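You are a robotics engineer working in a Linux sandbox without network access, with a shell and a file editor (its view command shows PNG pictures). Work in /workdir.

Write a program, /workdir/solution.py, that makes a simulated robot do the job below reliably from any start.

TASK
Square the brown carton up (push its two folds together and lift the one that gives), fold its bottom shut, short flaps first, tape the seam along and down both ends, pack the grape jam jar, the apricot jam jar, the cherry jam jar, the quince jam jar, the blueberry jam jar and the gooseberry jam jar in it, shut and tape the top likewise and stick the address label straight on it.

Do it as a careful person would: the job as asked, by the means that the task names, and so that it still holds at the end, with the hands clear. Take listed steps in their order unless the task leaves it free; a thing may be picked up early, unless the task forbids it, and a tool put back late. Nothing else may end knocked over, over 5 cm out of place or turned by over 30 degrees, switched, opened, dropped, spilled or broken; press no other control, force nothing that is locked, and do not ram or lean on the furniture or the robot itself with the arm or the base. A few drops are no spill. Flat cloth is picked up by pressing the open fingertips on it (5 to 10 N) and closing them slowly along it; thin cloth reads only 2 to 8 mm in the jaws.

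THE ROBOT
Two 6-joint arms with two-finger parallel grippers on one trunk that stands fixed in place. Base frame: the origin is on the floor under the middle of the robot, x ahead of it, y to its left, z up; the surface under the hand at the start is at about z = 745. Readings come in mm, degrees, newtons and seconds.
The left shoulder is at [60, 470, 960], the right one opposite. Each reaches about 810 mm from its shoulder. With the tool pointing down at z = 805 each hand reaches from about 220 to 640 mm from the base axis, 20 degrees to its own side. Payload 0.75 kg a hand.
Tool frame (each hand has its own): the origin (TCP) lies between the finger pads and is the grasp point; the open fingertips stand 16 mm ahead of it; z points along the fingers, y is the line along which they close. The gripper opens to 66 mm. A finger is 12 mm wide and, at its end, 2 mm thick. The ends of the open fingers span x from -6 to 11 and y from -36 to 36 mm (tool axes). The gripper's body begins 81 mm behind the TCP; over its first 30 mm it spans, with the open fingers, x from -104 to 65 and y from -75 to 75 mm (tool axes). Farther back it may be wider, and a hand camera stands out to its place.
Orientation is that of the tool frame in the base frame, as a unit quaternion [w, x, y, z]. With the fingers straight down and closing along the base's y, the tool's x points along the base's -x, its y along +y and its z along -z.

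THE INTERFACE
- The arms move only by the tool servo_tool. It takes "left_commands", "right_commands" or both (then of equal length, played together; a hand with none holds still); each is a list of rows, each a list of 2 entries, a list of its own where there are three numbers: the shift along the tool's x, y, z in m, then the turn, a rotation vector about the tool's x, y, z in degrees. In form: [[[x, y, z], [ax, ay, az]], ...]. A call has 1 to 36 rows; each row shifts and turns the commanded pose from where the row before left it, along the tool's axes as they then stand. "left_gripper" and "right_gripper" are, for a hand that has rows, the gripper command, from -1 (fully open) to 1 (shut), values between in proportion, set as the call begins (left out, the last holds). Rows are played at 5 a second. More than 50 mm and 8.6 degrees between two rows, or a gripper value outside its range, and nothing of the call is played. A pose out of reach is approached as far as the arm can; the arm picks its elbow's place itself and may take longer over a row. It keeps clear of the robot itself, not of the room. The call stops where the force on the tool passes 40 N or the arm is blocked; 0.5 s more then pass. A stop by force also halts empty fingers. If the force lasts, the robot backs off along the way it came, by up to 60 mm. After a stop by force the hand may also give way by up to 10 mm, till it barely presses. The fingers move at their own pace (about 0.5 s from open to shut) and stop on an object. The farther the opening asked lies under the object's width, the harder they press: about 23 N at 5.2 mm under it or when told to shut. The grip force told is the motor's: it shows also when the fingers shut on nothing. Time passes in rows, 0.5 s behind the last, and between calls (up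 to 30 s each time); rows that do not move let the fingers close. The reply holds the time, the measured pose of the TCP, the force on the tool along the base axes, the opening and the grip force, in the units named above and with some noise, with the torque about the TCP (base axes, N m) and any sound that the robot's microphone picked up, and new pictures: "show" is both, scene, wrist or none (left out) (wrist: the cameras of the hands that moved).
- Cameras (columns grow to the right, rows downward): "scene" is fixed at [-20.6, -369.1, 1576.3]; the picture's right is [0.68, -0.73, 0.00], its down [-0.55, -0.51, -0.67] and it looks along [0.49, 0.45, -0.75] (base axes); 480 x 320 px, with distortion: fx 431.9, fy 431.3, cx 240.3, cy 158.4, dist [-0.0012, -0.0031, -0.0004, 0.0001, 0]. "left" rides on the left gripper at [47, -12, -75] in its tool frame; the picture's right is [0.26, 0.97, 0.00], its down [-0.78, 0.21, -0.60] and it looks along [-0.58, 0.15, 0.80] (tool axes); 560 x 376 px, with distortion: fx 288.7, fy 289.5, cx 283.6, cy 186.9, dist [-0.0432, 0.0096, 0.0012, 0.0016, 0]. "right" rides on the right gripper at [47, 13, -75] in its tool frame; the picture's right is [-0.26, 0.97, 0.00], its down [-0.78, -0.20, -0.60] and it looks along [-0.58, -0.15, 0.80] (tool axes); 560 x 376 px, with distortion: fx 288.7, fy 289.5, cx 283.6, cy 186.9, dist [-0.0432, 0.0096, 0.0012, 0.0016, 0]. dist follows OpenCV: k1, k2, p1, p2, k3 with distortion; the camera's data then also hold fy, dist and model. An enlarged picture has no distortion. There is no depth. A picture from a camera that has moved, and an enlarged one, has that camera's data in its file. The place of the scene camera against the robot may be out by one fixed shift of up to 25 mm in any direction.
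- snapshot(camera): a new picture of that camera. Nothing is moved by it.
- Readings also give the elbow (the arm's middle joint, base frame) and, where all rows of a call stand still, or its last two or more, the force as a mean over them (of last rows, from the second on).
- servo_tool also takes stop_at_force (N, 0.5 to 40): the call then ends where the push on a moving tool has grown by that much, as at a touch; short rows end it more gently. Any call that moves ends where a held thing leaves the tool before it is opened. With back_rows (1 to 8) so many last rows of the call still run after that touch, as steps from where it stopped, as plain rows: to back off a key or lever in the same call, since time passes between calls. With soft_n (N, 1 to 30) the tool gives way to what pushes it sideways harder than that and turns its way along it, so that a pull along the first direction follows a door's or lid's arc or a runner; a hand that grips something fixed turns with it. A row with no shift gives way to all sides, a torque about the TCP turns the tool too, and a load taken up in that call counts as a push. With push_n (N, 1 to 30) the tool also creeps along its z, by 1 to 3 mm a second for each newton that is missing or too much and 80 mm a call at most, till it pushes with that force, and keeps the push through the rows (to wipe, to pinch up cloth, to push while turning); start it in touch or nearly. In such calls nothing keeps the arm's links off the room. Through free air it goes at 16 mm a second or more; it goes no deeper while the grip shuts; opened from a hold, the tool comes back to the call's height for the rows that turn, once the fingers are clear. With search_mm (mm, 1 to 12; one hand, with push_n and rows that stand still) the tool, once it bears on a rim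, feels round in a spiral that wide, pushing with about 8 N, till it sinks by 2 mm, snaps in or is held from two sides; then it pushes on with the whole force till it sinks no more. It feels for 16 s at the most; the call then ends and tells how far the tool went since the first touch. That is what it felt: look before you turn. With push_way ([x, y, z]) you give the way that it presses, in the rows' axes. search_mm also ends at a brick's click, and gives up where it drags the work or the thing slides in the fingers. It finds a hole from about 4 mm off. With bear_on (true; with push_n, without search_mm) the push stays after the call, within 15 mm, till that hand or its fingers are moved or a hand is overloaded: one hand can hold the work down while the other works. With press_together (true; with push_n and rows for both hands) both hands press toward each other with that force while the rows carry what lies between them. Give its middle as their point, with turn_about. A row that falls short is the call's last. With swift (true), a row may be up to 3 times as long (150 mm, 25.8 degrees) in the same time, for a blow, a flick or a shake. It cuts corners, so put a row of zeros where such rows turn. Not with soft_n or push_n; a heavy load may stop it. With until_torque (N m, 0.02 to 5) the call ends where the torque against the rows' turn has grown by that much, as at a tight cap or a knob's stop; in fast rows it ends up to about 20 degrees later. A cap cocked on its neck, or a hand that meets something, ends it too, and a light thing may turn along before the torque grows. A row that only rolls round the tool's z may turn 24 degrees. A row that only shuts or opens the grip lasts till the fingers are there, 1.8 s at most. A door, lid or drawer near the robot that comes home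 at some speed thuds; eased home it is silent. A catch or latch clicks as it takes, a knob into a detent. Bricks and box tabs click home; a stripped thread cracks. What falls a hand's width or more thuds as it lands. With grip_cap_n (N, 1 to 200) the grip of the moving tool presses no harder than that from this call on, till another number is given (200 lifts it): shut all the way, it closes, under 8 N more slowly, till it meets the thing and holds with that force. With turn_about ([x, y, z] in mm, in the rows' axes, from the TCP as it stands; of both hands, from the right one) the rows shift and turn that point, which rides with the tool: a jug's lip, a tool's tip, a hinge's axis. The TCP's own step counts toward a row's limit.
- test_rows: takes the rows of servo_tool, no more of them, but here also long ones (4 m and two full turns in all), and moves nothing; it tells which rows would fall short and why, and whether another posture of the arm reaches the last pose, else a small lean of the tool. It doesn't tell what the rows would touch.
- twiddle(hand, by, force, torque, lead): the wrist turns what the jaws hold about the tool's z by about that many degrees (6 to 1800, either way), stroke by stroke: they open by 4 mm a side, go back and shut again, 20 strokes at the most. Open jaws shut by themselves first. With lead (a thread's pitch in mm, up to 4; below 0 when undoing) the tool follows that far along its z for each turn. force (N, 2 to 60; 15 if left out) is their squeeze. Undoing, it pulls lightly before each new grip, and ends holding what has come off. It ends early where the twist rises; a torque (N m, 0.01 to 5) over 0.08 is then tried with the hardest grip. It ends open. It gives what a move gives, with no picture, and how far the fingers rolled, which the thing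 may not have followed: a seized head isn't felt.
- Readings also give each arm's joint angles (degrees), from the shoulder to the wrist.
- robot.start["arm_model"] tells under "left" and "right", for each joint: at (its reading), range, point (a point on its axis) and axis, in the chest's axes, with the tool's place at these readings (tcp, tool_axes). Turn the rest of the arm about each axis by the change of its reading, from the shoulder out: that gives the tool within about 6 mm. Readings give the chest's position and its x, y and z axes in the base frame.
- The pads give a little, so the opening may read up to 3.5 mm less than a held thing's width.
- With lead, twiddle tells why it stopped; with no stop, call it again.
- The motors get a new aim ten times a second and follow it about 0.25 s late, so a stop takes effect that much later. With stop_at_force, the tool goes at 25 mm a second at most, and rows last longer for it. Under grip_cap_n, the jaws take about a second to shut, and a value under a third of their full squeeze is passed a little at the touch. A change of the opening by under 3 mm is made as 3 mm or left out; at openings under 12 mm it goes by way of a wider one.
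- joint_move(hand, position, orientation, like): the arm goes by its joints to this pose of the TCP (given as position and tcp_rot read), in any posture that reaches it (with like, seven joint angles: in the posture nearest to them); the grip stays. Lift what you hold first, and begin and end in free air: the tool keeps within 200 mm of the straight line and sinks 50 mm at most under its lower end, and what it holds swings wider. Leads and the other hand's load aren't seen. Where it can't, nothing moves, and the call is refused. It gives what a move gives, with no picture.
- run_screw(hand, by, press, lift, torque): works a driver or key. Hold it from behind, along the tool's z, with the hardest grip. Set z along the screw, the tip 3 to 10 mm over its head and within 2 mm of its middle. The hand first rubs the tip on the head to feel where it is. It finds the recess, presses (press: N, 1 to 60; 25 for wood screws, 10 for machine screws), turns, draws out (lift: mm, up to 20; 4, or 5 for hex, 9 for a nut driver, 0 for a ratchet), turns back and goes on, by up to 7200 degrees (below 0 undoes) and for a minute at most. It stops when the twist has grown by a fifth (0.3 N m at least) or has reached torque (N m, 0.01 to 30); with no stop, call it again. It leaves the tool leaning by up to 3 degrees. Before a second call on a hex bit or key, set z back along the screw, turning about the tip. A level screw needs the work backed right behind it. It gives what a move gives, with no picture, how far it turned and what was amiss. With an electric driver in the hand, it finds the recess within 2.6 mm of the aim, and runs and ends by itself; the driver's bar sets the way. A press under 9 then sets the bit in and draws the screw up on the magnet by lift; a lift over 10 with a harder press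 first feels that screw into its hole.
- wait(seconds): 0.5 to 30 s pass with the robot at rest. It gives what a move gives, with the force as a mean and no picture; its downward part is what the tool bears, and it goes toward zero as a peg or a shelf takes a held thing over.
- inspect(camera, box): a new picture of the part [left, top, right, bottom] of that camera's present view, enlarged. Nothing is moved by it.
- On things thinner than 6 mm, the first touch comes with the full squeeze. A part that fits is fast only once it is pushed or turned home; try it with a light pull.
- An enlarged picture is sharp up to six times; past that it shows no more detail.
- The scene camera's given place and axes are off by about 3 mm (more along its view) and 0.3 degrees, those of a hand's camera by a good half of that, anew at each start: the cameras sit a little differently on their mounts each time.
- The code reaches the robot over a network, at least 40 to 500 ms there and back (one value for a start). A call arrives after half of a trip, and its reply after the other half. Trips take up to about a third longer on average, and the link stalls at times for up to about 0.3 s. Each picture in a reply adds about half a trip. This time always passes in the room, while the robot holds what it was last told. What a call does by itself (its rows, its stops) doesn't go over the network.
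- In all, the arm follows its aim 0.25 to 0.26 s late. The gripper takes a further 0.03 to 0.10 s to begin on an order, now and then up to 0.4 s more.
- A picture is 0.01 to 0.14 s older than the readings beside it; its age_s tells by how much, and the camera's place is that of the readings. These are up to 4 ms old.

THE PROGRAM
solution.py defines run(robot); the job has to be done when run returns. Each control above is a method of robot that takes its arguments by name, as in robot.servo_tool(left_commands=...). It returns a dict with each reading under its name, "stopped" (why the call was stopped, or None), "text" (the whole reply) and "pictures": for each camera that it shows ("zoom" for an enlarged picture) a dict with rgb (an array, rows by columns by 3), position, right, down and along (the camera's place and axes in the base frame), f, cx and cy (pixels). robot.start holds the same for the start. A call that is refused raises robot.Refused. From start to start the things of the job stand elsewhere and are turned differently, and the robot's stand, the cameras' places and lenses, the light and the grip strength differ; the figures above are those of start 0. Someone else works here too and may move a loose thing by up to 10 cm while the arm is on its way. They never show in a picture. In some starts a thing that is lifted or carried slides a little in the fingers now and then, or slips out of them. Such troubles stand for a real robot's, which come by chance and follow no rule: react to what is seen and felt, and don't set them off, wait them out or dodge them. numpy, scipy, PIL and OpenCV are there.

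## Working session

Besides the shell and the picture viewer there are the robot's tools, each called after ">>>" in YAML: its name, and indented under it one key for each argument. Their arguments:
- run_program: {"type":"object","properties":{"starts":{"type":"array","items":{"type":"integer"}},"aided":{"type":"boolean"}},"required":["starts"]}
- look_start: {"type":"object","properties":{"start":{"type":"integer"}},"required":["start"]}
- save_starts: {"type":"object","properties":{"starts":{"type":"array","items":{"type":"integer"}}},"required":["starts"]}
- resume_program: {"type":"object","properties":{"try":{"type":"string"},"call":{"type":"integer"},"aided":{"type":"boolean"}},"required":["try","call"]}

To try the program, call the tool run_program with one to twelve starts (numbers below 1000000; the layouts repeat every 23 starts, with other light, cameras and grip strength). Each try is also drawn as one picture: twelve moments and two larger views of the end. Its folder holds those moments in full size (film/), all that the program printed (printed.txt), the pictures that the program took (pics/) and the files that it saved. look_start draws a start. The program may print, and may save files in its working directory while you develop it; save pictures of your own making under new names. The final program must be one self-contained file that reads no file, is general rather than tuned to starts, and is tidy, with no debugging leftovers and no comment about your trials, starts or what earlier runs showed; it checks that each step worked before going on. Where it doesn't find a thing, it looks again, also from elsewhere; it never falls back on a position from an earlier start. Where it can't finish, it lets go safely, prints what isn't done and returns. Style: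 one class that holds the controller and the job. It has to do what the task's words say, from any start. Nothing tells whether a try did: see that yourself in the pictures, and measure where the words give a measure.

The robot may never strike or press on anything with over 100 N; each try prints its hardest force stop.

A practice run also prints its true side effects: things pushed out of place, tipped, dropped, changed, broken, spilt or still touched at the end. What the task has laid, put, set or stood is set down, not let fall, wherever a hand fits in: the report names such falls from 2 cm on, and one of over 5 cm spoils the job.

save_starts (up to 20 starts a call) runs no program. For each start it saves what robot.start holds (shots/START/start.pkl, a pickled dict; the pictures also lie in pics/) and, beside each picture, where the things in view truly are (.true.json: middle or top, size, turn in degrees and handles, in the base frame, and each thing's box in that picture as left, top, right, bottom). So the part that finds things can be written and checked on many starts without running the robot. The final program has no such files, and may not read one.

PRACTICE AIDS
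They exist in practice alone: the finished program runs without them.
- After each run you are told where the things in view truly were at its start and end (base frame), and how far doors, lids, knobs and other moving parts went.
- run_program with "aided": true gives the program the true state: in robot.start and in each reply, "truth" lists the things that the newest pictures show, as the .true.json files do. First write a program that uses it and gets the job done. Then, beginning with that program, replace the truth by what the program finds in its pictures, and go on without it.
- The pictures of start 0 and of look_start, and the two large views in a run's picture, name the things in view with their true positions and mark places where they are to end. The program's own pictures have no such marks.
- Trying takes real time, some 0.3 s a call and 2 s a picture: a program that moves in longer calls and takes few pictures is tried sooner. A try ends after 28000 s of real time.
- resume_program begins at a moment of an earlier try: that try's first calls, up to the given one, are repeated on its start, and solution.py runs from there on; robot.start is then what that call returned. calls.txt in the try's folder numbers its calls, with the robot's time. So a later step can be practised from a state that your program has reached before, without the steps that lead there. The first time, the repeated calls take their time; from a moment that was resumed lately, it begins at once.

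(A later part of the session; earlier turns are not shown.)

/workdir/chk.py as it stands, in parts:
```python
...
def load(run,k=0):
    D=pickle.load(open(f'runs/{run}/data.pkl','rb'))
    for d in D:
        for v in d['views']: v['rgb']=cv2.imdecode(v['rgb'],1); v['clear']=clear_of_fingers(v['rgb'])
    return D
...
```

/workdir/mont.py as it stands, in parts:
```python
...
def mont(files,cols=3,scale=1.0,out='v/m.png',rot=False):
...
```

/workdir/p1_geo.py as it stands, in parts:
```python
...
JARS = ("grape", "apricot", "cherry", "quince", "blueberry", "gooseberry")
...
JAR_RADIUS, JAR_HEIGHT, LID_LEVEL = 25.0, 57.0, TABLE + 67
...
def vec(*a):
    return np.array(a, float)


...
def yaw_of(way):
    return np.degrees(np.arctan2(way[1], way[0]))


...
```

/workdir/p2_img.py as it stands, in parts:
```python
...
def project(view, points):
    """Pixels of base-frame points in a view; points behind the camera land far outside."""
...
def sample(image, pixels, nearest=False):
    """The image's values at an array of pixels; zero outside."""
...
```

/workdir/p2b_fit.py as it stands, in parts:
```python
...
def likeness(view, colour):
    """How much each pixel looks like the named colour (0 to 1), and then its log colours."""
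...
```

```bash
cd /workdir && cat dev2.py; cat sm.sh lg.sh chk.py vt.py ed.py
```

```text
from scipy.optimize import least_squares
import pickle, traceback, copy, time, os, sys
np.set_printoptions(precision=1, suppress=True, linewidth=250)
WALLS = ('front', 'right', 'back', 'left')
def short(t): return t['name'].replace('brown carton ', '').replace(' jam jar', '')
def true_tube(T):
    """middle, axes (u, n, w) and skew from truth parts"""
    def res(x):
        K = rot(x[3:6]); u, n, w = K.T; s = u*cos(x[6]) + n*sin(x[6]); A = x[:3] - 100*u - 70*s
        P = [A, A+200*u, A+200*u+140*s, A+140*s, A]; o = []
        for k, name in enumerate(WALLS):
            d = unit(P[k+1]-P[k]); m = np.cross(w, d); c = (P[k]+P[k+1])/2 - 1.75*m
            t = T.get('brown carton' if k == 0 else name+' wall')
            if t: o += list(c - t['centre'])
            if t and k: o += list(30*(w - t['axis'])) + [2*((180-x[6] if k == 2 else x[6]) - t['now'])]
            for e, sg in (('bottom', 1), ('top', -1)):
                t = T.get(f'{name} {e} flap')
                if t:
                    pv = c + sg*HINGE[k % 2]*w
                    o += list(pv - t['pivot']) + list(.5*(pv + 35.5*(sg*w*cos(t['now']) + m*sin(t['now'])) - t['centre'])) + list(30*(-sg*d - t['axis']))
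        return np.array(o)
    if len(res(np.zeros(7))) < 15: return None
    for v in ([90,0,0], [0,0,0], [180,0,0], [-90,0,0], [0,0,120], [0,170,0], [60,60,60]):
        s = least_squares(res, np.r_[350, 0, 800, v, 60], max_nfev=60)
        if np.sqrt(np.mean(s.fun**2)) < 1.5: return s.x[:3], rot(s.x[3:6]), s.x[6]
def true_state(T, guess):
    fit = true_tube(T)
    if fit is None: return None
    M, K, th = fit; G = rot(EZ, guess[2]) @ rot(EX, guess[3]); out = []
    for S, order, flip in (((1,1,1), (0,1,2,3), 0), ((-1,-1,1), (2,3,0,1), 0), ((1,-1,-1), (2,1,0,3), 1), ((-1,1,-1), (0,3,2,1), 1)):
        A = K*S; yaw = yaw_of(A[:, 0]); roll = np.degrees(np.arctan2(A[2, 1], A[2, 2]))
        fl = [T.get(f'{WALLS[k]} {e} flap', {}).get('now', guess[5+4*i+j]) for i, e in enumerate(('top', 'bottom') if flip else ('bottom', 'top')) for j, k in enumerate(order)]
        out.append((np.trace(G.T @ A), vec(*M[:2], guess[2]+wrap(yaw-guess[2]), roll, 180-th if flip else th, *fl), M[2], np.degrees(np.arcsin(A[2, 0]))))
    return max(out, key=lambda o: o[0])[1:]
def fmt(s): return ' '.join(f'{x:.0f}' for x in s[:2]) + ' y%.1f r%.0f k%.1f [' % tuple(s[2:5]) + ' '.join(f'{x:.0f}' for x in s[5:9]) + '|' + ' '.join(f'{x:.0f}' for x in s[9:]) + ']'
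class Dev(Packer):
    SKIP = ('robot', 'last', 'f', 'LOG', 'ST', 'n', 'DATA', 'fresh', 't0', 'last_view', 'troubles', 'stage', 'surveyed', 'way_back')
    def __init__(s, robot):
        s.f = open('log.txt', 'w'); s.LOG = []; s.ST = {}; s.n = 0; s.T = {}; s.fresh = {}; s.DATA = []; s.stage = ''; s.quiet = 0; s.troubles = 0; s.t0 = time.time()
        s.dry = getattr(robot, 'dry', False) is True
        super().__init__(robot); s.absorb(robot.start)
        if 'RESUME' in globals() and not s.dry:
            s.n, S = pickle.load(open('/workdir/runs/'+RESUME[0]+'/st.pkl', 'rb'))[RESUME[1]]; s.__dict__.update(S)
    def absorb(s, r):
        if r.get('truth') is not None and r.get('pictures'):
            s.fresh = {short(t): t for t in r['truth']}
            for n, t in s.fresh.items():
                if n in s.T and (n in JARS or n in ('red tape gun', 'label feeder', 'jam jar board', 'jam parcel leaflet')) and not s.way_back and t['centre'][2] < 790 and s.T[n]['centre'][2] < 790 and np.linalg.norm(vec(*t['centre'])-s.T[n]['centre']) > 8: s.note('MOVED', n, s.T[n]['centre'], t['centre'], s.T[n].get('yaw'), t.get('yaw'), 'call', s.n)
            s.T.update(s.fresh)
    def mark(s, name):
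        s.ST[name] = (s.n, copy.deepcopy({k: v for k, v in s.__dict__.items() if k not in s.SKIP and not callable(v)}))
        pickle.dump(s.ST, open('st.pkl', 'wb')); s.note('MARK', name, 'call', s.n, 't%.0f' % s.last['t'], 'cpu%.0f' % time.process_time())
    def note(s, *a):
        if str(a[0]) != 'choose' or not s.quiet: print(*a, file=s.f, flush=True)
    def opening(s, *a):
        s.quiet += 1; r = super().opening(*a); s.quiet -= 1; return r
    def choose(s, *a, **k):
        s.quiet += 1; r = super().choose(*a, **k); s.quiet -= 1; return r
    def plan(s, hand, *a, **k):
        maker, value = s.choose(hand, *a, **k)
        if value < 8: s.note('  PLAN', hand, sys._getframe(1).f_code.co_name, round(value), [x for x in maker.args if np.ndim(x) == 0])
        if value < -8: raise RuntimeError(f"the {hand} hand has no room")
        return maker
    def call(s, tool, **a):
        r = super().call(tool, **a); s.n += 1; s.absorb(r)
        if tool in ('servo_tool', 'joint_move') and not s.dry:
            hands = [h for h in HANDS if h+'_commands' in a or a.get('hand') == h]
            o = f"{s.n} {sys._getframe(1).f_code.co_name[0]}{s.where()}"
            for h in hands: o += f" |{h[0]} {s.measured(h)[0].round()} e{s.lag(h).round(1)} F{np.array(r[h+'_ft_force']).round()} w{r[h+'_gripper_width']:.0f}"
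            if r.get('stopped'): o += ' STOP ' + r['stopped'][:130]
            if 'out of reach' in r['text']: o += ' TEXT ' + r['text'][r['text'].find('out of reach')-20:][:260].replace('\n', ' ')
            if r.get('heard'): o += ' HEARD ' + str(r['heard'])
            s.note('.' + ' '.join(o.replace('. ', ' ').replace('.]', ']').replace('-0 ', '0 ').replace('-0]', '0]').split()).replace('[ ', '['))
        return r
    def where(s):
        f = sys._getframe(2)
        while f.f_code.co_name in ('play', 'move', 'swing', 'go', 'shift', 'grip', 'move_both', 'go_both', 'call', 'roll'): f = f.f_back
        return f' {f.f_code.co_name}:{f.f_lineno}'
    def view(s, hand):
        if s.dry: return {'hand': hand}
        v = super().view(hand); v['truth'] = s.fresh; v['n'] = s.n; v['arms'] = {h: (s.arm[h], s.read_joints(h)+s.errors[h][:6], s.last[h+'_gripper_width']) for h in HANDS}
        s.last_view = v; return v
    def scene(s):
        s.call('snapshot', camera='scene'); return s.fresh
    def keep(s, kind, views, **k):
        s.DATA.append(dict(kind=kind, stage=s.stage, n=s.n, views=[{**{k: x for k, x in v.items() if k not in (*HUES, 'card', 'white')}, 'rgb': cv2.imencode('.png', v['rgb'])[1], 'clear': None} for v in views], things=copy.deepcopy(s.things), **k))
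    def truth_of(s, views):
        T = {}
        for v in views: T.update(v['truth'])
        return T
    def aided(s): return s.robot.start.get('truth') is not None or bool(s.T)
    def note_box(s, views, guesses, x, support):
        true = None; by = sys._getframe(1).f_code.co_name
        if s.aided(): true = true_state({**s.scene(), **s.truth_of(views)}, x); true = true and true[0]
        s.keep('carton', views, guesses=list(guesses), true=true, by=by, found=x)
        e = '' if true is None else ' err ' + ' '.join('%.0f' % v for v in (x-true)[:9])
        bad = true is not None and (abs(x-true)[:5].max() > 6 or abs(x-true)[5:9].max() > 12) or borne_out(support) < 0.55
        s.note('  BOX' if by == 'find_carton' else '  CONF' if bad else '.conf', fmt(x), '%.2f/%d' % (borne_out(support), len(support)) + (e if bad or by == 'find_carton' else ''))
    def note_views(s, kind, views): s.keep(kind, views, box=s.box)
    def note_sight(s, name, x, support):
        t = s.T.get({'tape gun': 'red tape gun', 'label': 'address label'}.get(name, name)); e = ''
        if t and name not in ('board', 'leaflet'):
            true = vec(*t['handles'][0][:2], t['yaw']) if name == 'tape gun' else vec(*t['centre'][:2], t['yaw']+90 if name == 'label' else t['centre'][2]+28.5)
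            e = 'err ' + ' '.join('%.0f' % v for v in x-true)
        by = sys._getframe(2).f_code.co_name; quiet = by in ('sight_all', '<listcomp>') or (borne_out(support) > .5 and (not e or abs(x-true).max() < 7))
        if by not in ('sight_all', '<listcomp>'): s.keep('sight', [s.last_view], name=name, found=x, true=t, by=by)
        s.note('.see' if quiet else '  SEE', by, name, ' '.join('%.0f' % v for v in x), '%.2f/%d' % (borne_out(support), len(support)), e)
    def note_seat(s, seat, support):
        s.keep('seat', [s.last_view], found=seat); g = s.aided() and s.scene().get('red tape gun'); e = ''
        if g:
            p, R = s.measured('right'); H = (vec(*g['handles'][0])-p) @ R; d = down(0, -34) @ ((vec(*g['centre'])-p) @ R - H)
            pitch = 34 + np.degrees(np.arctan2(-d[2], d[0])); e = 'true %s %.1f' % ((-down(0, -pitch) @ H).round(), pitch)
        s.note('  seat', seat, '%.2f' % borne_out(support), e)
    def note_trouble(s, e):
        s.note('TROUBLE', '/'.join(f'{x.name}:{x.lineno}' for x in traceback.extract_tb(e.__traceback__)[1:][-4:]), str(e)[:150], 'call', s.n); s.note_state()
        s.troubles += 1
        if s.troubles >= globals().get('MAXTROUBLE', 8): raise KeyError('enough')
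    def note_state(s):
        if not s.aided() or s.box is None: return
        t = true_state(s.scene(), s.box); s.note('.state' if sys._getframe(1).f_code.co_name != 'note_trouble' else '  state', 'none' if t is None else fmt(t[0]) + ' z%.0f p%.0f' % (t[1]-TABLE, t[2]))
    def survey(s):
        views = super().survey(); s.surveyed = views; return views
    def find_things(s):
        try: super().find_things()
        finally: s.keep('survey', s.__dict__.pop('surveyed', []), errors=copy.deepcopy(s.errors), true=dict(s.T))
    def note_roller(s, top, u):
        g = s.aided() and s.scene().get('red tape gun')
        if not g: return
        grasp = seat_of(s.seat)
        H, C = vec(*g['handles'][0]), vec(*g['centre']); p, R = s.measured('right'); Z = R @ grasp[1].T @ EZ; d = unit(C-H); Z = unit(Z-d*(d@Z))
        X = rot(Z, -10.4) @ d; P = C + 141.5*X - 51*np.cross(Z, X); A = np.c_[u, np.cross(EZ, u), EZ]; P0 = p + R @ grasp[1].T @ (ROLLER - grasp[0])
        t = true_state(s.fresh, s.box); T = top if t is None else vec(*t[0][:2], t[1]+50.25)
        s.note('.   roller', ((P-T) @ A).round(), 'vs model', ((P-P0) @ A).round(), 'box', ((T-top) @ A).round())
    def note_jars(s):
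        if not s.aided(): return
        s.view('left'); M, u, w = s.upright()
        s.note('.jars', *[f"{n[:3]}{((vec(*t['centre'])-vec(*M[:2], TABLE)) @ np.c_[u, w, EZ]).round().astype(int).tolist()}t{t['tilt']}" for n, t in s.fresh.items() if n in JARS and np.linalg.norm(t['centre']-M) < 110])
    def note_label(s):
        v = [s.view(h) for h in HANDS]; s.keep('label_held', v, box=s.box)
        if not s.aided(): return
        s.scene(); L = s.T['address label']; M, u, w = s.upright()
        s.note('  label', ((vec(*L['centre'])-M) @ np.c_[u, w, EZ]).round(), 'yaw', round(wrap(L['yaw']+90-s.box[2])), 'tilt', L['tilt'], L['foot_top_z'])
    def steps(s):
        steps = list(enumerate(super().steps()))
        if 'RESUME' in globals():
            first = RESUME[1]
            if isinstance(first, str): first = 2 if first == 'shut1' else 10; steps[first] = (first, ('tape', lambda e=first == 2, once=[1]: (once and once.pop() and s.tape_end(e), s.close_end(e))))
            steps = steps[first:]
        def wrapped(k, name, step):
            if s.stage != name: s.stage = name; s.note('==', k, name); s.mark(k)
            if k >= globals().get('UNTIL', 99): raise KeyError('until')
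            step()
        return [(name, partial(wrapped, k, name, step)) for k, (name, step) in steps]
def run(robot):
    b = Dev(robot)
    try: b.work(); b.note('END t%.0f calls %d real %.0f cpu %.0f' % (b.last['t'], b.n, time.time()-b.t0, time.process_time()))
    except Exception as e: b.note('EXC', '/'.join(f'{x.name}:{x.lineno}' for x in traceback.extract_tb(e.__traceback__)[2:]), repr(e)); print('EXC', b.stage, repr(e))
    pickle.dump(b.DATA, open('data.pkl', 'wb'))
    return b
#!/bin/sh
# sm.sh run-prefix: troubles and notable lines of all its starts
for d in /workdir/runs/$1_*; do echo "# $(basename $d)"; grep -E "${P:-^TROUBLE|^EXC|^END|^MOVED|^NO |CONF|SEE|SHOVE|label \[|  state|PLAN.* -}" $d/log.txt | sed 's/-0 /0 /g; s/\[0 0 0 0|0 0 0 0\]//; s/(the readings.*call/call/; s/; the commanded.*call/ call/; s/stopped in row//' | cut -c1-${C:-170} | head -${N:-14}; done
#!/bin/sh
# lg.sh run [from-pattern] [to-pattern]: log without the swings
sed -n "/${2:-^}/,/${3:-^NEVER}/p" /workdir/runs/$1*/log.txt | grep -vE '^\.[0-9]+ s |^MARK| park:' | grep -vE "${X:-^NEVER}" | sed 's/-0 /0 /g; s/-0|/0|/g; s/-0]/0]/g; s/\[0 0 0 0|0 0 0 0\]//g' | cut -c1-${C:-170}
import sys,pickle; from solution import *
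def load(run,k=0):
    D=pickle.load(open(f'runs/{run}/data.pkl','rb'))
    for d in D:
        for v in d['views']: v['rgb']=cv2.imdecode(v['rgb'],1); v['clear']=clear_of_fingers(v['rgb'])
    return D
if __name__=='__main__':
  D=load(sys.argv[1]); V=D[0]['views']; E=D[1]['errors']
  F=[(k,f) for k,f in enumerate(map(table_features,V)) if f]
  P=[]
  for a,one in F:
    for b,other in F:
      if b<a:
        for r in matched_rays(one,other):
            (C1,R1),(C2,R2)=[camera_pose(V[k],E[V[k]['hand']]) for k in (a,b)]
            w1,w2=unit(R1@r[0]),unit(R2@r[1]); t=np.linalg.lstsq(np.c_[w1,-w2],C2-C1,rcond=None)[0]
            if w1@w2<.95: P.append((C1+t[0]*w1+C2+t[1]*w2)/2)
  P=np.array(P); print(len(P))
  for y in range(-700,700,100):
    print(y,[('%d:%.1f'%(len(q),np.median(q[:,2])-745) if len(q)>3 else '-') for x in range(200,700,100) for q in [P[(abs(P[:,0]-x-50)<50)&(abs(P[:,1]-y-50)<50)]]])
"""vision test helpers"""
from chk import *; from mont import mont
import time
def prep(run):
    D=load(run); V=D[0]['views']; E=D[1]['errors']
    for v in V: v['C'],v['R']=camera_pose(v,E[v['hand']])
    tint={h:table_tint([v for v in V if v['hand']==h]) for h in HANDS}
    for d in D:
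        for v in d['views']: v['tint']=tint[v['hand']]; v['arm']=arm_blocks(*v['arms'][HANDS[v['hand']=='left']][:2])
    return D
def others(d):
    A=d['views'][0]['arms']; return [PLATFORM][:0]+[b for n,bl in d['things'].items() if n!='leaflet' for b in bl]+[b for h in HANDS for b in arm_blocks(*A[h][:2])[:4]+arm_blocks(*A[h][:2])[5:]]
def drawn(v,sheets,oth=(),base=None,sc=1):
    im=(v['rgb'][...,::-1] if base is None else base).copy(); im=cv2.resize(im,None,fx=sc,fy=sc,interpolation=cv2.INTER_CUBIC)
    i,e,a,o=seen_edges(v['C'],sheets,list(oth))
    for p,k in zip(project(v,e),o): cv2.circle(im,tuple(int(round((c+.5)*sc-.5)) for c in p),1,(255,0,0) if k else (0,255,0),-1)
    return im[::-1,::-1].copy()
def surv(k):
    V=pickle.load(open(f'surv/{k}.pkl','rb'))[0]; T=pickle.load(open(f'truth/{k}.pkl','rb'))
    tint={h:table_tint([v for v in V if v['hand']==h]) for h in HANDS}
    for v in V: v['tint']=tint[v['hand']]; v['arm']=[]
    return V,T
def sub(path, *pairs):
    s=open(path).read()
    for a,b in pairs:
        assert s.count(a)==1,(path,a,s.count(a))
        s=s.replace(a,b)
    open(path,'w').write(s)
def cut(path,a,b,new):
    s=open(path).read(); i=s.index(a); j=s.index(b,i) if b else len(s)
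    open(path,'w').write(s[:i]+new+s[j:])
```

```bash
cd /workdir && ls surv truth | head -60 | tr '\n' ' '; cat > t15.py <<'E'
from vt import *
def hue_at(V,x):
    pts=x+np.array([(a,b,0) for a in range(-15,16,5) for b in range(-15,16,5) if a*a+b*b<=260])
    out=[]
    for v in V:
        px=project(v,pts)
        if sample(v['clear'],px,True).all():
            c=np.median(sample(likeness(v,'card'),px),0); out.append(c[1:])
    return np.array(out)
for run in ('117_start26','117_start9','117_start0','117_start21'):
    D=load(run); d=D[0]; V=d['views']; T=d['true']
    print(run,[np.round(V[k]['tint'],2).tolist() for k in (0,-1)])
    for n in JARS:
        x=vec(*T[n]['centre'][:2],LID_LEVEL); o=hue_at(V,x)
        print(' ',n,x[:2].round(),len(o),' '.join('%d/%.1f'%(yaw_of(c[1:]),np.hypot(*c[1:])) for c in o), '| found', np.round(d['things'][n][0][0][:2]))
E
python3 t15.py
```

```text
surv: 0.pkl 1.pkl 10.pkl 11.pkl 12.pkl 13.pkl 14.pkl 15.pkl 16.pkl 17.pkl 18.pkl 19.pkl 2.pkl 20.pkl 21.pkl 22.pkl 3.pkl 4.pkl 5.pkl 6.pkl 7.pkl 8.pkl 9.pkl  truth: 0.pkl 1.pkl 10.pkl 11.pkl 12.pkl 13.pkl 14.pkl 15.pkl 16.pkl 17.pkl 18.pkl 19.pkl 2.pkl 20.pkl 21.pkl 22.pkl 3.pkl 4.pkl 5.pkl 6.pkl 7.pkl 8.pkl 9.pkl 117_start26 [[0.02, -0.01], [0.04, 0.0]]Traceback (most recent call last):
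  File "/workdir/t15.py", line 14, in <module>
    x=vec(*T[n]['centre'][:2],LID_LEVEL); o=hue_at(V,x)
           ~^^^
IndexError: only integers, slices (`:`), ellipsis (`...`), numpy.newaxis (`None`) and integer or boolean arrays are valid indices
```

```bash
cd /workdir && sed -i "s/d=D\[0\]; V/d=[d for d in D if d['kind']=='survey'][0]; V/" t15.py && python3 t15.py
```

```text
117_start26 [[0.02, -0.01], [0.04, 0.0]]
  grape [409. 277.] 6 -45/0.4 -45/0.4 -40/0.3 -25/0.1 -52/0.4 -52/0.4 | found [412. 277.]
  apricot [407. 367.] 4 58/0.4 58/0.6 55/0.5 58/0.6 | found [410. 368.]
  cherry [321. 275.] 6 10/0.7 9/1.0 20/0.2 10/0.8 12/0.5 9/0.8 | found [324. 276.]
  quince [319. 365.] 5 84/0.7 84/0.8 84/0.8 87/0.3 85/0.5 | found [322. 366.]
  blueberry [233. 273.] 3 -103/0.1 -124/0.4 -123/0.5 | found [234. 273.]
  gooseberry [231. 362.] 2 122/0.4 124/0.5 | found [233. 363.]
117_start9 [[-0.07, -0.03], [-0.01, 0.01]]
  grape [406. 480.] 5 -35/0.6 -33/0.5 -38/0.7 -13/0.2 -29/0.3 | found [404. 477.]
  apricot [355. 406.] 5 64/0.7 60/0.5 67/0.9 54/0.3 60/0.5 | found [353. 405.]
  cherry [479. 430.] 5 19/0.5 19/0.4 15/0.8 14/0.9 15/0.6 | found [476. 427.]
  quince [427. 356.] 6 71/0.2 79/0.5 81/0.5 84/0.7 78/0.4 80/0.5 | found [425. 354.]
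  blueberry [551. 379.] 4 -28/0.1 5/0.1 -100/0.2 -83/0.1 | found [551. 375.]
  gooseberry [499. 306.] 7 65/0.2 98/0.4 95/0.4 100/0.4 105/0.5 88/0.3 104/0.4 | found [500. 301.]
117_start0 [[-0.04, 0.08], [-0.04, 0.03]]
  grape [436. 412.] 6 -46/0.5 -45/0.5 -47/0.6 -46/0.5 -28/0.4 -4/0.2 | found [441. 408.]
  apricot [348. 392.] 5 64/0.6 66/0.7 61/0.9 55/0.2 75/0.5 | found [353. 390.]
  cherry [455. 327.] 6 5/0.6 9/0.8 9/0.8 7/0.8 8/0.5 12/0.7 | found [459. 323.]
  quince [368. 306.] 5 83/0.4 83/0.4 80/0.2 81/0.3 75/0.3 | found [372. 303.]
  blueberry [475. 241.] 6 -106/0.3 -81/0.1 -108/0.3 -116/0.4 -80/0.1 -107/0.2 | found [478. 237.]
  gooseberry [387. 221.] 7 114/0.4 117/0.3 112/0.3 105/0.2 102/0.2 108/0.4 112/0.4 | found [391. 217.]
117_start21 [[0.02, 0.07], [-0.01, 0.04]]
  grape [380. 233.] 8 -49/0.5 -47/0.4 -49/0.5 -48/0.2 -48/0.3 -45/0.3 -42/0.3 -47/0.4 | found [383. 237.]
  apricot [381. 143.] 8 72/0.5 67/0.6 65/0.5 67/0.5 62/0.5 57/0.4 61/0.6 64/0.7 | found [385. 146.]
  cherry [468. 234.] 8 11/0.7 19/0.2 15/0.3 10/0.6 9/1.2 10/0.2 9/0.6 10/0.6 | found [470. 239.]
  quince [469. 145.] 10 91/0.4 105/0.1 94/0.2 89/0.5 81/0.8 83/0.8 85/0.5 85/0.6 85/0.6 88/0.4 | found [473. 148.]
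  blueberry [556. 236.] 8 -116/0.2 -107/0.2 -108/0.3 -107/0.3 -119/0.5 -122/0.5 -114/0.2 -117/0.2 | found [558. 240.]
  gooseberry [557. 146.] 8 113/0.5 117/0.2 114/0.3 120/0.6 118/0.4 120/0.5 120/0.5 117/0.4 | found [559. 149.]
```

```bash
cd /workdir && grep -E "see |SEE|== " runs/117_start26/log.txt | cut -c1-120 | sed -n '20,80p'; grep -E "SEE|see " runs/117_start9/log.txt | cut -c1-120 | tail -32
```

```text
.see sight_all board 321 321 -179 0.68/412 
.see sight_all leaflet 647 -136 4 0.54/284 
== 1 squaring the carton up
== 2 shutting and taping its bottom
.see find tape gun 318 -539 4 0.88/50 err 4 1 1
.see take_gun tape gun 318 -540 4 0.77/54 err 4 -0 1
.see find tape gun 319 -542 6 0.89/50 err 3 1 -0
.see take_gun tape gun 319 -543 6 0.78/55 err 3 0 -0
.see find tape gun 321 -545 9 0.89/50 err 4 -1 2
.see take_gun tape gun 321 -546 9 0.78/53 err 4 -0 -0
== 3 turning it over
== 4 packing the grape jam jar
.see find grape 414 276 812 0.59/24 err 5 -1 0
.see pack grape 412 277 812 0.81/24 err 3 0 0
.see pack grape 375 -51 809 0.81/16 err 1 1 -0
== 5 packing the apricot jam jar
  SEE find apricot 320 368 813 0.69/24 err -87 1 2
  SEE find apricot 321 367 814 0.71/48 err -86 0 3
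  SEE pack apricot 322 367 814 0.77/24 err -85 0 3
  SEE pack apricot 272 12 810 0.79/24 err -135 -355 -2
== 6 packing the cherry jam jar
.see find cherry 325 275 811 0.79/24 err 4 -0 -1
.see pack cherry 324 277 811 0.87/24 err 3 2 -1
.see find cherry 330 279 810 0.77/24 err 4 -0 -2
.see pack cherry 330 281 810 0.88/24 err 4 2 -2
.see pack cherry 412 -8 809 0.84/18 err 2 1 -0
== 7 packing the quince jam jar
  SEE find quince 233 364 813 0.87/24 err -39 354 4
  SEE find quince 233 364 813 0.88/48 err -39 354 3
  SEE pack quince 234 364 813 0.88/24 err -38 354 3
  SEE pack quince 311 66 810 0.78/16 err 39 55 0
== 8 packing the blueberry jam jar
.see find blueberry 239 271 812 0.59/24 err 6 -1 1
.see pack blueberry 235 273 812 0.74/23 err 2 1 1
.see pack blueberry 327 -22 805 0.61/5 err 0 -0 -0
== 9 packing the gooseberry jam jar
  SEE find gooseberry 233 363 812 0.02/24 err -76 299 2
  SEE find gooseberry 233 364 812 0.03/48 err -76 300 3
  SEE find gooseberry 233 364 812 0.04/48 err -76 300 3
  SEE find gooseberry 233 363 812 0.03/48 err -76 299 2
  SEE find gooseberry 233 364 812 0.03/48 err -76 300 3
  SEE find gooseberry 233 363 812 0.02/24 err -76 299 2
  SEE find gooseberry 233 364 812 0.03/48 err -76 300 3
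  SEE find gooseberry 233 364 812 0.04/48 err -76 300 3
  SEE find gooseberry 233 363 812 0.03/48 err -76 299 2
  SEE find gooseberry 233 364 812 0.03/48 err -76 300 3
  SEE find gooseberry 233 363 812 0.02/24 err -76 299 2
  SEE find gooseberry 233 364 812 0.03/48 err -76 300 3
  SEE find gooseberry 233 364 812 0.04/48 err -76 300 3
  SEE find gooseberry 233 363 812 0.03/48 err -76 299 2
  SEE find gooseberry 233 364 812 0.03/48 err -76 300 3
  SEE find gooseberry 233 363 812 0.02/24 err -76 299 2
  SEE find gooseberry 233 364 812 0.03/48 err -76 300 3
  SEE find gooseberry 233 364 812 0.04/48 err -76 300 3
  SEE find gooseberry 233 363 812 0.03/48 err -76 299 2
  SEE find gooseberry 233 364 812 0.03/48 err -76 300 3
  SEE find gooseberry 233 363 812 0.02/24 err -76 299 2
  SEE find gooseberry 233 364 812 0.03/48 err -76 300 3
  SEE find gooseberry 233 364 812 0.04/48 err -76 300 3
  SEE find gooseberry 233 363 812 0.03/48 err -76 299 2
  SEE find gooseberry 233 364 812 0.03/48 err -76 300 3
  SEE find quince 496 304 813 0.77/24 err 69 -52 1
  SEE find quince 497 303 812 0.87/48 err 70 -53 0
  SEE pack quince 497 303 812 0.88/24 err 70 -53 0
  SEE pack quince 305 70 809 0.84/18 err -122 -286 -2
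  SEE find blueberry 551 377 812 0.47/24 err -0 -2 0
.see pack blueberry 547 376 812 0.66/24 err -4 -3 0
.see pack blueberry 321 -10 805 0.82/16 err -3 -0 -0
  SEE find gooseberry 500 301 812 0.08/24 err 192 229 2
  SEE find gooseberry 500 301 812 0.09/48 err 192 229 2
  SEE find gooseberry 500 302 812 0.09/48 err 192 230 2
  SEE find gooseberry 500 302 812 0.08/48 err 192 230 2
  SEE find gooseberry 500 301 812 0.09/48 err 192 229 3
  SEE find gooseberry 499 301 812 0.08/24 err 191 229 2
  SEE find gooseberry 500 301 812 0.09/48 err 192 229 2
  SEE find gooseberry 500 302 812 0.09/48 err 192 230 2
  SEE find gooseberry 500 302 812 0.08/48 err 192 230 2
  SEE find gooseberry 500 301 812 0.09/48 err 192 229 2
  SEE find gooseberry 500 301 812 0.07/24 err 192 229 2
  SEE find gooseberry 500 301 812 0.09/48 err 192 229 3
  SEE find gooseberry 500 302 812 0.09/48 err 192 230 2
  SEE find gooseberry 500 302 812 0.08/48 err 192 230 2
  SEE find gooseberry 500 301 812 0.09/48 err 192 229 2
  SEE find gooseberry 500 301 812 0.07/24 err 192 229 2
  SEE find gooseberry 500 301 812 0.09/48 err 192 229 2
  SEE find gooseberry 500 302 812 0.09/48 err 192 230 2
  SEE find gooseberry 500 302 812 0.08/48 err 192 230 2
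  SEE find gooseberry 500 301 812 0.09/48 err 192 229 2
  SEE find gooseberry 500 301 812 0.08/24 err 192 229 2
  SEE find gooseberry 500 301 812 0.09/48 err 192 229 3
  SEE find gooseberry 500 302 812 0.09/48 err 192 230 2
  SEE find gooseberry 500 302 812 0.09/48 err 192 230 2
  SEE find gooseberry 500 301 812 0.09/48 err 192 229 2
```

```bash
cd /workdir && grep -E "  tape " runs/117_start26/log.txt runs/117_start9/log.txt | cut -c1-140 | sed 's/runs.117_//; s/.log.txt//' ; cat > t16.py <<'E'
from vt import *
ims=[]
for run in ('117_start26','117_start9'):
    D=load(run); ts=[d for d in D if d['kind']=='taped'][:2]
    for d in ts: ims.append(d['views'][0]['rgb'][::-1,::-1,::-1].copy())
mont(ims,2,1)
E
python3 t16.py
```

```text
start26:  tape left [36. 34. 32. 30. 26. 22. 19. 13. 10.  5.  0. -5.]
start26:  tape left [80. 79. 82. 79. 81.]
start26:  tape right [70. 72. 72. 72. 74. 75. 74. 75. 77. 77. 77. 78.]
start26:  tape right [97. 98. 95. 91. 90.]
start26:  tape left [37. 34. 32. 29. 26. 22. 19. 14. 10.  5.  1. -4.]
start26:  tape left [79. 85. 80. 78. 77.]
start26:  tape right [71. 72. 71. 72. 75. 74. 75. 76. 77. 76. 78. 75.]
start26:  tape right [97. 95. 92. 95. 93.]
start9:  tape left [ 30.  28.  26.  23.  21.  15.  10.   6.   1.  -4.  -9. -13.]
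start9:  tape left [81. 77. 86. 88. 82.]
start9:  tape right [71. 73. 74. 72. 74. 74. 75. 74. 76. 77. 76. 77.]
start9:  tape right [77. 79. 77. 77. 76.]
start9:  tape left [ 32.  29.  26.  24.  20.  15.  12.   7.   2.  -2.  -8. -13.]
start9:  tape left [77. 80. 88. 75. 89.]
start9:  tape right [72. 73. 73. 74. 74. 73. 73. 75. 75. 76. 76. 76.]
start9:  tape right [78. 78. 75. 77. 75.]
start9:  tape left [ 33.  29.  27.  22.  21.  17.  11.   7.   3.  -2.  -7. -11.]
start9:  tape left [86. 86. 80. 77. 81.]
start9:  tape right [72. 72. 73. 74. 73. 73. 74. 74. 75. 76. 74. 76.]
start9:  tape right [77. 77. 75. 75. 74.]
```

View /workdir/v/m.png

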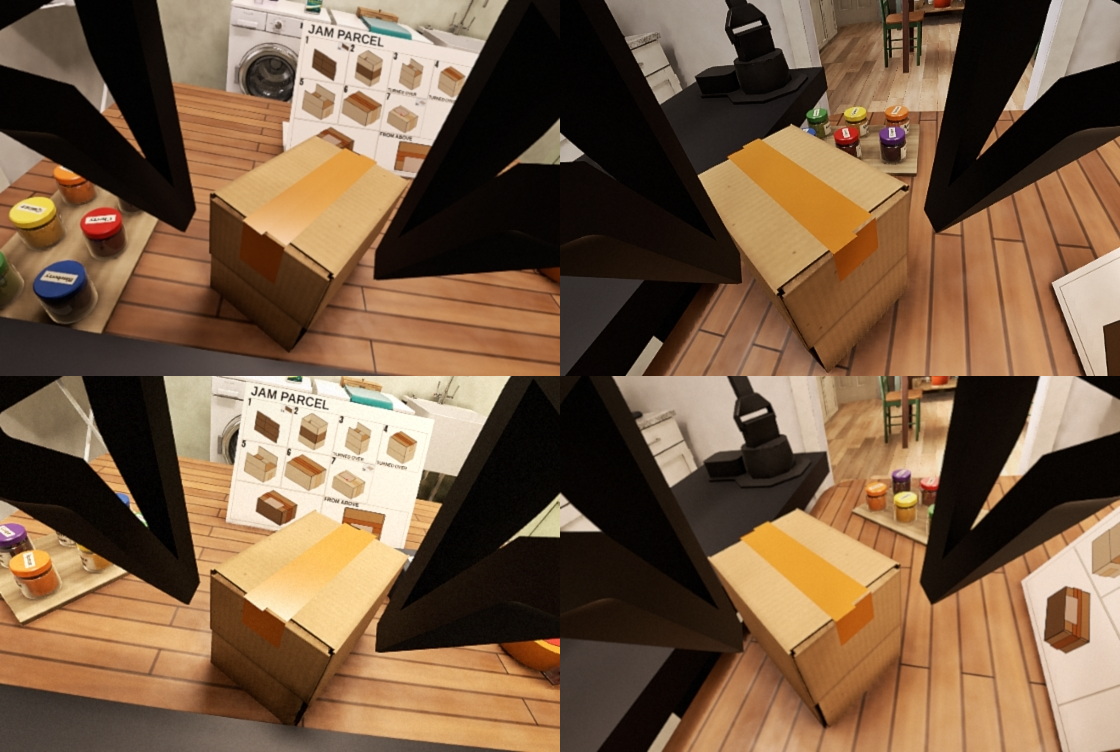

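```bash
cd /workdir && X='^\.[0-9]' ./lg.sh 117_start21 "== 1" | head -60; echo; X='^\.[0-9]' ./lg.sh 117_start0 "sight_all leaf" | grep -v '^\.see' | head -50
```

```text
== 1 squaring the carton up
GOAL [367.4 -29.8  -5. ] 6
WAY 398 21 [([383.0, -31.0, 4.0], (90, 100, 100)), ([369.0, -31.0, -4.0], (90, 100, 66))]
.conf 468 -47 y3.6 r90 k0.5  0.61/73
  BOX 388 -29 y3.1 r90 k3.0  0.75/221 err 4 0 0 0 1 0 0 0 0
WAY 67 2 [([374.0, -29.0, -5.0], (90, 100, 100))]
.conf 388 -28 y3.6 r90 k2.8  0.72/84
  BOX 375 -29 y-4.2 r90 k3.2  0.77/240 err 5 1 0 0 1 0 0 0 -0
WAY 67 1 [([361.0, -29.0, -4.0], (90, 100, 66))]
.conf 374 -28 y-3.5 r90 k6.0  0.71/68
  BOX 372 -29 y-4.4 r90 k2.7  0.79/243 err 6 1 0 0 1 0 0 0 -0
  CONF 374 -31 y-2.1 r90 k1.8  0.82/82 err 8 -1 3 0 0 0 0 0 0
table -1.1
landed 3.4
  CONF 376 -31 y-2.4 r90 k1.4  0.84/45 err 7 4 1 0 -1 0 0 0 0
.state 366 -36 y-4.0 r90 k11.7  z18 p-0
.state 361 -40 y-3.0 r89 k25.5 [0 0 0 0|1 0 0 0] z35 p-0
.state 294 -37 y-8.0 r86 k80.8 [0 0 3 0|4 -2 26 1] z76 p0
  BOX 401 -92 y6.7 r90 k30.2 [-4 1 0 1|-4 0 2 -6] 0.75/554 err 5 2 0 -1 -1 -5 0 1 1
  CONF 402 -91 y7.3 r90 k30.2 [-3 2 0 0|-4 0 2 -7] 0.74/191 err 7 3 1 -1 -1 -4 2 1 -1
TROUBLE carry:1491/move:977/play:973/check:942 stopped in row 3 (right hand): the force on the tool passed its limit at 55 N (the readings are from after the stop); the c
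  state 395 -94 y6.3 r91 k30.8 [1 0 0 1|-4 0 2 -6] z40 p0
  BOX 401 -92 y6.3 r90 k29.5 [-5 5 0 1|-4 0 2 -7] 0.72/302 err 6 2 0 -1 -1 -6 0 1 1
  CONF 402 -91 y7.0 r90 k29.5 [-3 6 -1 -1|-3 0 3 -7] 0.71/189 err 7 3 1 -1 -1 -4 5 0 -2
TROUBLE carry:1491/move:977/play:973/check:942 stopped in row 3 (right hand): the force on the tool passed its limit at 46 N (the readings are from after the stop); the c
  state 395 -94 y6.3 r91 k30.8 [1 0 0 1|-4 0 2 -7] z40 p0
  BOX 401 -92 y6.8 r90 k29.4 [-4 4 1 1|-4 0 2 -7] 0.72/296 err 6 2 0 -1 -1 -5 0 1 0
  CONF 402 -90 y7.3 r90 k29.8 [-5 4 1 -1|-4 0 2 -7] 0.71/187 err 7 4 1 -1 -1 -6 4 1 -2
MOVED grape [380.0, 233.0, 783.0] [390.0, 249.0, 783.0] -81.0 -67.0 call 169
MOVED apricot [381.0, 143.0, 783.0] [402.0, 162.0, 783.0] -103.0 -104.0 call 169
.state 349 56 y79.3 r162 k146.1 [-4 4 1 1|6 -3 1 0] z143 p17
  BOX 276 62 y98.8 r90 k155.5 [-1 -6 15 -9|0 0 0 0] 0.34/458 err 5 -3 2 -23 -5 -7 -2 0 0
TROUBLE wrapped:2286/set_up:1584 the carton doesn't stand call 182
  state 271 65 y96.9 r113 k160.1 [6 -5 15 -9|0 -1 1 0] z76 p3
  BOX 281 69 y98.4 r90 k164.8 [10 14 22 -33|1 0 0 0] 0.44/500 err 9 3 2 -23 5 3 19 0 0
TROUBLE wrapped:2286/set_up:1582/carry:1489/go:1136 the right hand can't reach its place call 198
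  state 272 65 y96.8 r113 k160.1 [10 -5 22 -33|0 -1 1 0] z76 p3
  BOX 282 68 y99.2 r90 k165.0 [-4 16 24 -34|1 0 0 0] 0.45/515 err 10 3 2 -23 5 -10 20 0 0
TROUBLE wrapped:2286/set_up:1582/carry:1489/go:1136 the right hand can't reach its place call 214
  state 272 65 y96.8 r113 k160.1 [-4 -5 24 -34|0 -1 1 0] z76 p3
END t421 calls 221 real 563 cpu 100

calibrated 1389 0.56 [[0.81, 0.19, -0.16, -0.85, -1.59, 2.55, -0.06, 0.06, -1.61, -0.07, -0.21, -0.01, 0.05, 0.02], [-0.42, 0.1, 0.3, -0.32, 0.1, 1.27, 1.17, 1.63, -1.67,
  BOX 403 46 y11.1 r90 k180.9 [-9 -1 5 -7|1 -2 0 -1] 0.50/486 err -1 0 1 0 179 -9 0 5 -7
== 1 squaring the carton up
  CONF 404 47 y10.2 r90 k179.5 [-2 2 4 -6|1 -2 0 -1] 0.43/196 err 0 0 0 0 177 -2 2 4 -6
TROUBLE carry:1491/move:977/play:973/check:942 stopped in row 3 (right hand): the force on the tool passed its limit at 62 N (the readings are from after the stop); the c
  state 403 46 y10.3 r90 k2.1 [0 0 0 0|0 -2 0 0] z6 p-0
  BOX 403 46 y11.5 r90 k-0.2 [-8 -1 5 -5|1 -2 0 -1] 0.52/478 err -1 0 1 0 -2 -8 0 5 -5
GOAL [367.4  39.8   5. ] 8
  CONF 406 42 y9.3 r90 k-1.5 [-8 -1 5 -5|1 -2 0 -1] 0.35/100 err 2 -4 -1 0 -4 -8 -1 5 -5
TROUBLE set_up:1580/open_up:1449/confirm:1325/check_place:1317 the carton isn't where it was call 77
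  state 403 46 y10.3 r90 k2.1 [0 0 0 0|1 0 0 -1] z6 p-0
  BOX 403 46 y11.3 r90 k-0.2 [-8 -1 5 -5|1 -2 0 -1] 0.55/479 err 0 0 1 0 -2 -8 0 5 -5
GOAL [367.4  39.8   5. ] 8
  CONF 406 41 y9.0 r90 k-2.4 [-8 -1 5 -5|1 -2 0 -1] 0.38/100 err 3 -5 -1 0 -5 -8 -1 5 -5
table -1.0
landed 3.6
  CONF 408 44 y8.1 r90 k-1.2 [-8 -1 5 -5|1 -2 0 -1] 0.34/50 err 3 -7 -1 0 -3 -8 -1 5 -5
TROUBLE set_up:1580/open_up:1459/confirm:1325/check_place:1317 the carton isn't where it was call 105
  state 405 51 y9.2 r90 k2.1 [0 0 0 0|1 0 0 -1] z6 p-0
MOVED apricot [348.0, 392.0, 783.0] [350.0, 400.0, 783.0] 179.0 178.0 call 114
  BOX 402 60 y10.1 r90 k-2.0 [-8 -1 5 -5|1 -2 0 -1] 0.46/475 err 0 -1 1 0 -4 -8 0 5 -4
GOAL [367.4  39.8   5. ] 8
WAY 74 8 [([374.0, 46.0, 2.0], (90, 100, 100))]
  CONF 394 57 y9.0 r90 k-1.5 [-8 -1 5 -5|1 -2 0 -1] 0.42/69 err -7 -4 0 0 -4 -8 0 5 -4
TROUBLE lay_out:1375/slide:1429/confirm:1325/check_place:1317 the carton isn't where it was call 127
  state 402 61 y8.9 r90 k2.1 [0 -1 0 -1|0 -2 0 0] z6 p0
  BOX 402 59 y10.3 r90 k182.9 [-9 0 5 -2|0 0 -1 0] 0.49/505 err 0 -2 1 0 181 -9 0 5 -1
  CONF 402 60 y9.9 r90 k182.4 [-1 1 3 -1|0 0 -1 -1] 0.36/207 err 0 -2 1 0 180 -1 1 3 0
TROUBLE carry:1491/move:977/play:973/check:942 stopped in row 3 (right hand): the force on the tool passed its limit at 68 N (the readings are from after the stop); the c
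  state 402 61 y9.0 r90 k2.1 [0 0 0 -1|0 0 -1 0] z6 p-0
END t283 calls 155 real 329 cpu 82
```

```bash
cd /workdir && C=200 ./lg.sh 117_start21 "k80.8" "7 call 182" | grep -v "^  state" | head -48; ls runs/117_start21 runs/117_start21/film | head -40
```

```text
.state 294 -37 y-8.0 r86 k80.8 [0 0 3 0|4 -2 26 1] z76 p0
.115 p open_up:1470 |r [493 13 840] e[-26.5 16.6 -9.2] F[-2 3 -3] w65
.116 p open_up:1471 |l [308 130 790] e[0.4 -1.5 0.7] F[3 -4 -1] w0
  BOX 401 -92 y6.7 r90 k30.2 [-4 1 0 1|-4 0 2 -6] 0.75/554 err 5 2 0 -1 -1 -5 0 1 1
  CONF 402 -91 y7.3 r90 k30.2 [-3 2 0 0|-4 0 2 -7] 0.74/191 err 7 3 1 -1 -1 -4 2 1 -1
.134 p carry:1491 |r [404 -232 857] e[15.7 -60.8 25.7] F[-2 0 -1] w62 STOP stopped in row 3 (right hand): the force on the tool passed its limit at 55 N (the readings are from after the stop); the com
TROUBLE carry:1491/move:977/play:973/check:942 stopped in row 3 (right hand): the force on the tool passed its limit at 55 N (the readings are from after the stop); the commanded pose is now the me ca
.136 p let_go:2087 |l [288 294 1133] e[-0.8 -0.2 1.6] F[0 0 -4] w66
.137 p let_go:2091 |l [291 307 1204] e[-1.1 0.1 4.3] F[-1 2 -3] w66
.138 p let_go:2087 |r [404 -233 858] e[-0.1 -1.3 0.6] F[0 0 -5] w66
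.139 p let_go:2091 |r [398 -275 901] e[1.2 -1.8 2.2] F[4 0 -2] w66
  BOX 401 -92 y6.3 r90 k29.5 [-5 5 0 1|-4 0 2 -7] 0.72/302 err 6 2 0 -1 -1 -6 0 1 1
  CONF 402 -91 y7.0 r90 k29.5 [-3 6 -1 -1|-3 0 3 -7] 0.71/189 err 7 3 1 -1 -1 -4 5 0 -2
.149 p carry:1491 |r [403 -232 857] e[14.2 -60.8 25.8] F[-1 0 -2] w63 STOP stopped in row 3 (right hand): the force on the tool passed its limit at 46 N (the readings are from after the stop); the com
TROUBLE carry:1491/move:977/play:973/check:942 stopped in row 3 (right hand): the force on the tool passed its limit at 46 N (the readings are from after the stop); the commanded pose is now the me ca
.151 p let_go:2087 |l [290 296 1133] e[0 -0.5 0.7] F[1 0 -4] w66
.152 p let_go:2091 |l [290 309 1204] e[-2.7 0.8 4 ] F[-4 1 -6] w66
.153 p let_go:2087 |r [403 -233 858] e[-0.4 -1 0.3] F[-1 0 -5] w66
.154 p let_go:2091 |r [397 -276 901] e[2.1 -2.5 2.2] F[2 1 -2] w66
  BOX 401 -92 y6.8 r90 k29.4 [-4 4 1 1|-4 0 2 -7] 0.72/296 err 6 2 0 -1 -1 -5 0 1 0
  CONF 402 -90 y7.3 r90 k29.8 [-5 4 1 -1|-4 0 2 -7] 0.71/187 err 7 4 1 -1 -1 -6 4 1 -2
.165 p carry:1491 |r [390 -169 834] e[-0.6 0.8 0.6] F[1 1 1] w66
.166 p carry:1492 |r [389 -169 834] e[-0.8 0.5 0.1] F[-2 0 1] w3
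.167 p carry:1495 |r [296 28 963] e[-1.5 0.8 3.6] F[-2 -7 0] w3
.168 p carry:1496 |r [284 31 951] e[0.6 1.2 6 ] F[0 0 3] w3
MOVED grape [380.0, 233.0, 783.0] [390.0, 249.0, 783.0] -81.0 -67.0 call 169
MOVED apricot [381.0, 143.0, 783.0] [402.0, 162.0, 783.0] -103.0 -104.0 call 169
.state 349 56 y79.3 r162 k146.1 [-4 4 1 1|6 -3 1 0] z143 p17
.170 p carry:1499 |r [284 31 951] e[0.4 0.8 5.8] F[-1 -3 1] w30
.171 p carry:1500 |r [268 11 1021] e[-0.1 -1.1 -0.3] F[0 0 -1] w30
  BOX 276 62 y98.8 r90 k155.5 [-1 -6 15 -9|0 0 0 0] 0.34/458 err 5 -3 2 -23 -5 -7 -2 0 0
TROUBLE wrapped:2286/set_up:1584 the carton doesn't stand call 182
.184 p let_go:2087 |l [288 295 1131] e[0.2 -0.8 -0.4] F[2 -3 1] w66
.185 p let_go:2091 |l [289 309 1199] e[-1.4 1.3 -0.6] F[-4 3 -6] w66
.186 p let_go:2087 |r [288 -295 1132] e[0.1 0.6 0.7] F[0 1 0] w66
.187 p let_go:2091 |r [290 -308 1199] e[-0.4 -0.4 -0.6] F[-2 -2 -4] w66
  BOX 281 69 y98.4 r90 k164.8 [10 14 22 -33|1 0 0 0] 0.44/500 err 9 3 2 -23 5 3 19 0 0
TROUBLE wrapped:2286/set_up:1582/carry:1489/go:1136 the right hand can't reach its place call 198
.200 p let_go:2087 |l [286 296 1133] e[-1.3 0.2 1.4] F[-2 0 -2] w66
.201 p let_go:2091 |l [289 308 1199] e[-1.5 0.4 -1 ] F[-2 0 -3] w66
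.202 p let_go:2087 |r [288 -295 1132] e[0.6 1 0 ] F[3 2 2] w66
.203 p let_go:2091 |r [290 -309 1200] e[-0.1 -0.5 -0.1] F[0 1 -1] w66
  BOX 282 68 y99.2 r90 k165.0 [-4 16 24 -34|1 0 0 0] 0.45/515 err 10 3 2 -23 5 -10 20 0 0
TROUBLE wrapped:2286/set_up:1582/carry:1489/go:1136 the right hand can't reach its place call 214
.216 p let_go:2087 |l [286 296 1132] e[-1.5 0 0.8] F[-2 -1 -2] w66
.217 p let_go:2091 |l [289 308 1199] e[-1.3 -0.3 -1.2] F[-2 0 -4] w66
.218 p let_go:2087 |r [289 -295 1132] e[0.9 1.1 0 ] F[3 2 1] w66
.219 p let_go:2091 |r [291 -308 1199] e[0.3 0.2 -0.9] F[4 2 4] w66
runs/117_start21:
calls.txt
data.pkl
film
film.png
log.txt
pics
printed.txt
solution.py
st.pkl

runs/117_start21/film:
00_0s.png
01_26s.png
02_85s.png
03_113s.png
04_151s.png
05_178s.png
06_218s.png
07_254s.png
08_294s.png
09_342s.png
10_410s.png
11_422s.png
```

```bash
cd /workdir && for r in 117_start21 115_start21; do C=150 ./lg.sh $r "^table" "BOX" | sed 's/open_up://' | head -32; done; python3 - <<'E'
from vt import *
T=pickle.load(open('truth/21.pkl','rb'))
for n,t in (T.items() if isinstance(T,dict) else [(t['name'],t) for t in T]):
    if 'flap' not in n and 'wall' not in n: print(n,t['centre'],t.get('yaw'))
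E
```

```text
table -1.1
.99 p 1454 |l [307 112 764] e[0.8 -0.6 0.6] F[2 -2 -1] w0
.100 p settle:1007 |l [306 113 764] e[0.4 0.4 0.3] F[2 -1 -4] w0
.101 p 1456 |l [308 94 762] e[3.3 -0.4 4.4] F[-1 3 3] w0
landed 3.4
.102 p 1458 |l [307 95 762] e[3.1 0.1 1.4] F[0 0 5] w0
  CONF 376 -31 y-2.4 r90 k1.4  0.84/45 err 7 4 1 0 -1 0 0 0 0
.105 p 1460 |r [529 -3 771] e[0.3 0.9 2.4] F[4 3 -1] w66
.106 p 1461 |r [515 1 769] e[-3.2 4.1 1.1] F[9 2 -3] w66
.107 p 1462 |r [512 -1 794] e[-3.7 2.6 -3.9] F[7 1 -4] w66
.state 366 -36 y-4.0 r90 k11.7  z18 p-0
.109 p 1464 |l [305 88 762] e[1.6 1.5 1.4] F[-2 7 9] w0
.110 p 1465 |l [305 88 762] e[1.6 1.4 1.3] F[-5 4 17] w0 |r [511 0 794] e[-4.2 2.9 -3.6] F[5 -3 -4] w66
.111 p 1466 |r [500 1 830] e[-1.6 4 4.2] F[12 0 1] w66
.state 361 -40 y-3.0 r89 k25.5 [0 0 0 0|1 0 0 0] z35 p-0
.113 p 1468 |r [385 2 907] e[3.9 -0.3 8.9] F[7 -5 5] w66
.state 294 -37 y-8.0 r86 k80.8 [0 0 3 0|4 -2 26 1] z76 p0
.115 p 1470 |r [493 13 840] e[-26.5 16.6 -9.2] F[-2 3 -3] w65
.116 p 1471 |l [308 130 790] e[0.4 -1.5 0.7] F[3 -4 -1] w0
  BOX 401 -92 y6.7 r90 k30.2 [-4 1 0 1|-4 0 2 -6] 0.75/554 err 5 2 0 -1 -1 -5 0 1 1
brown carton [394.0, -53.0, 747.0] 3.0
grape [380.0, 233.0, 783.0] -81.0Traceback (most recent call last):
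  File "<stdin>", line 4, in <module>
KeyError: 'centre'
```

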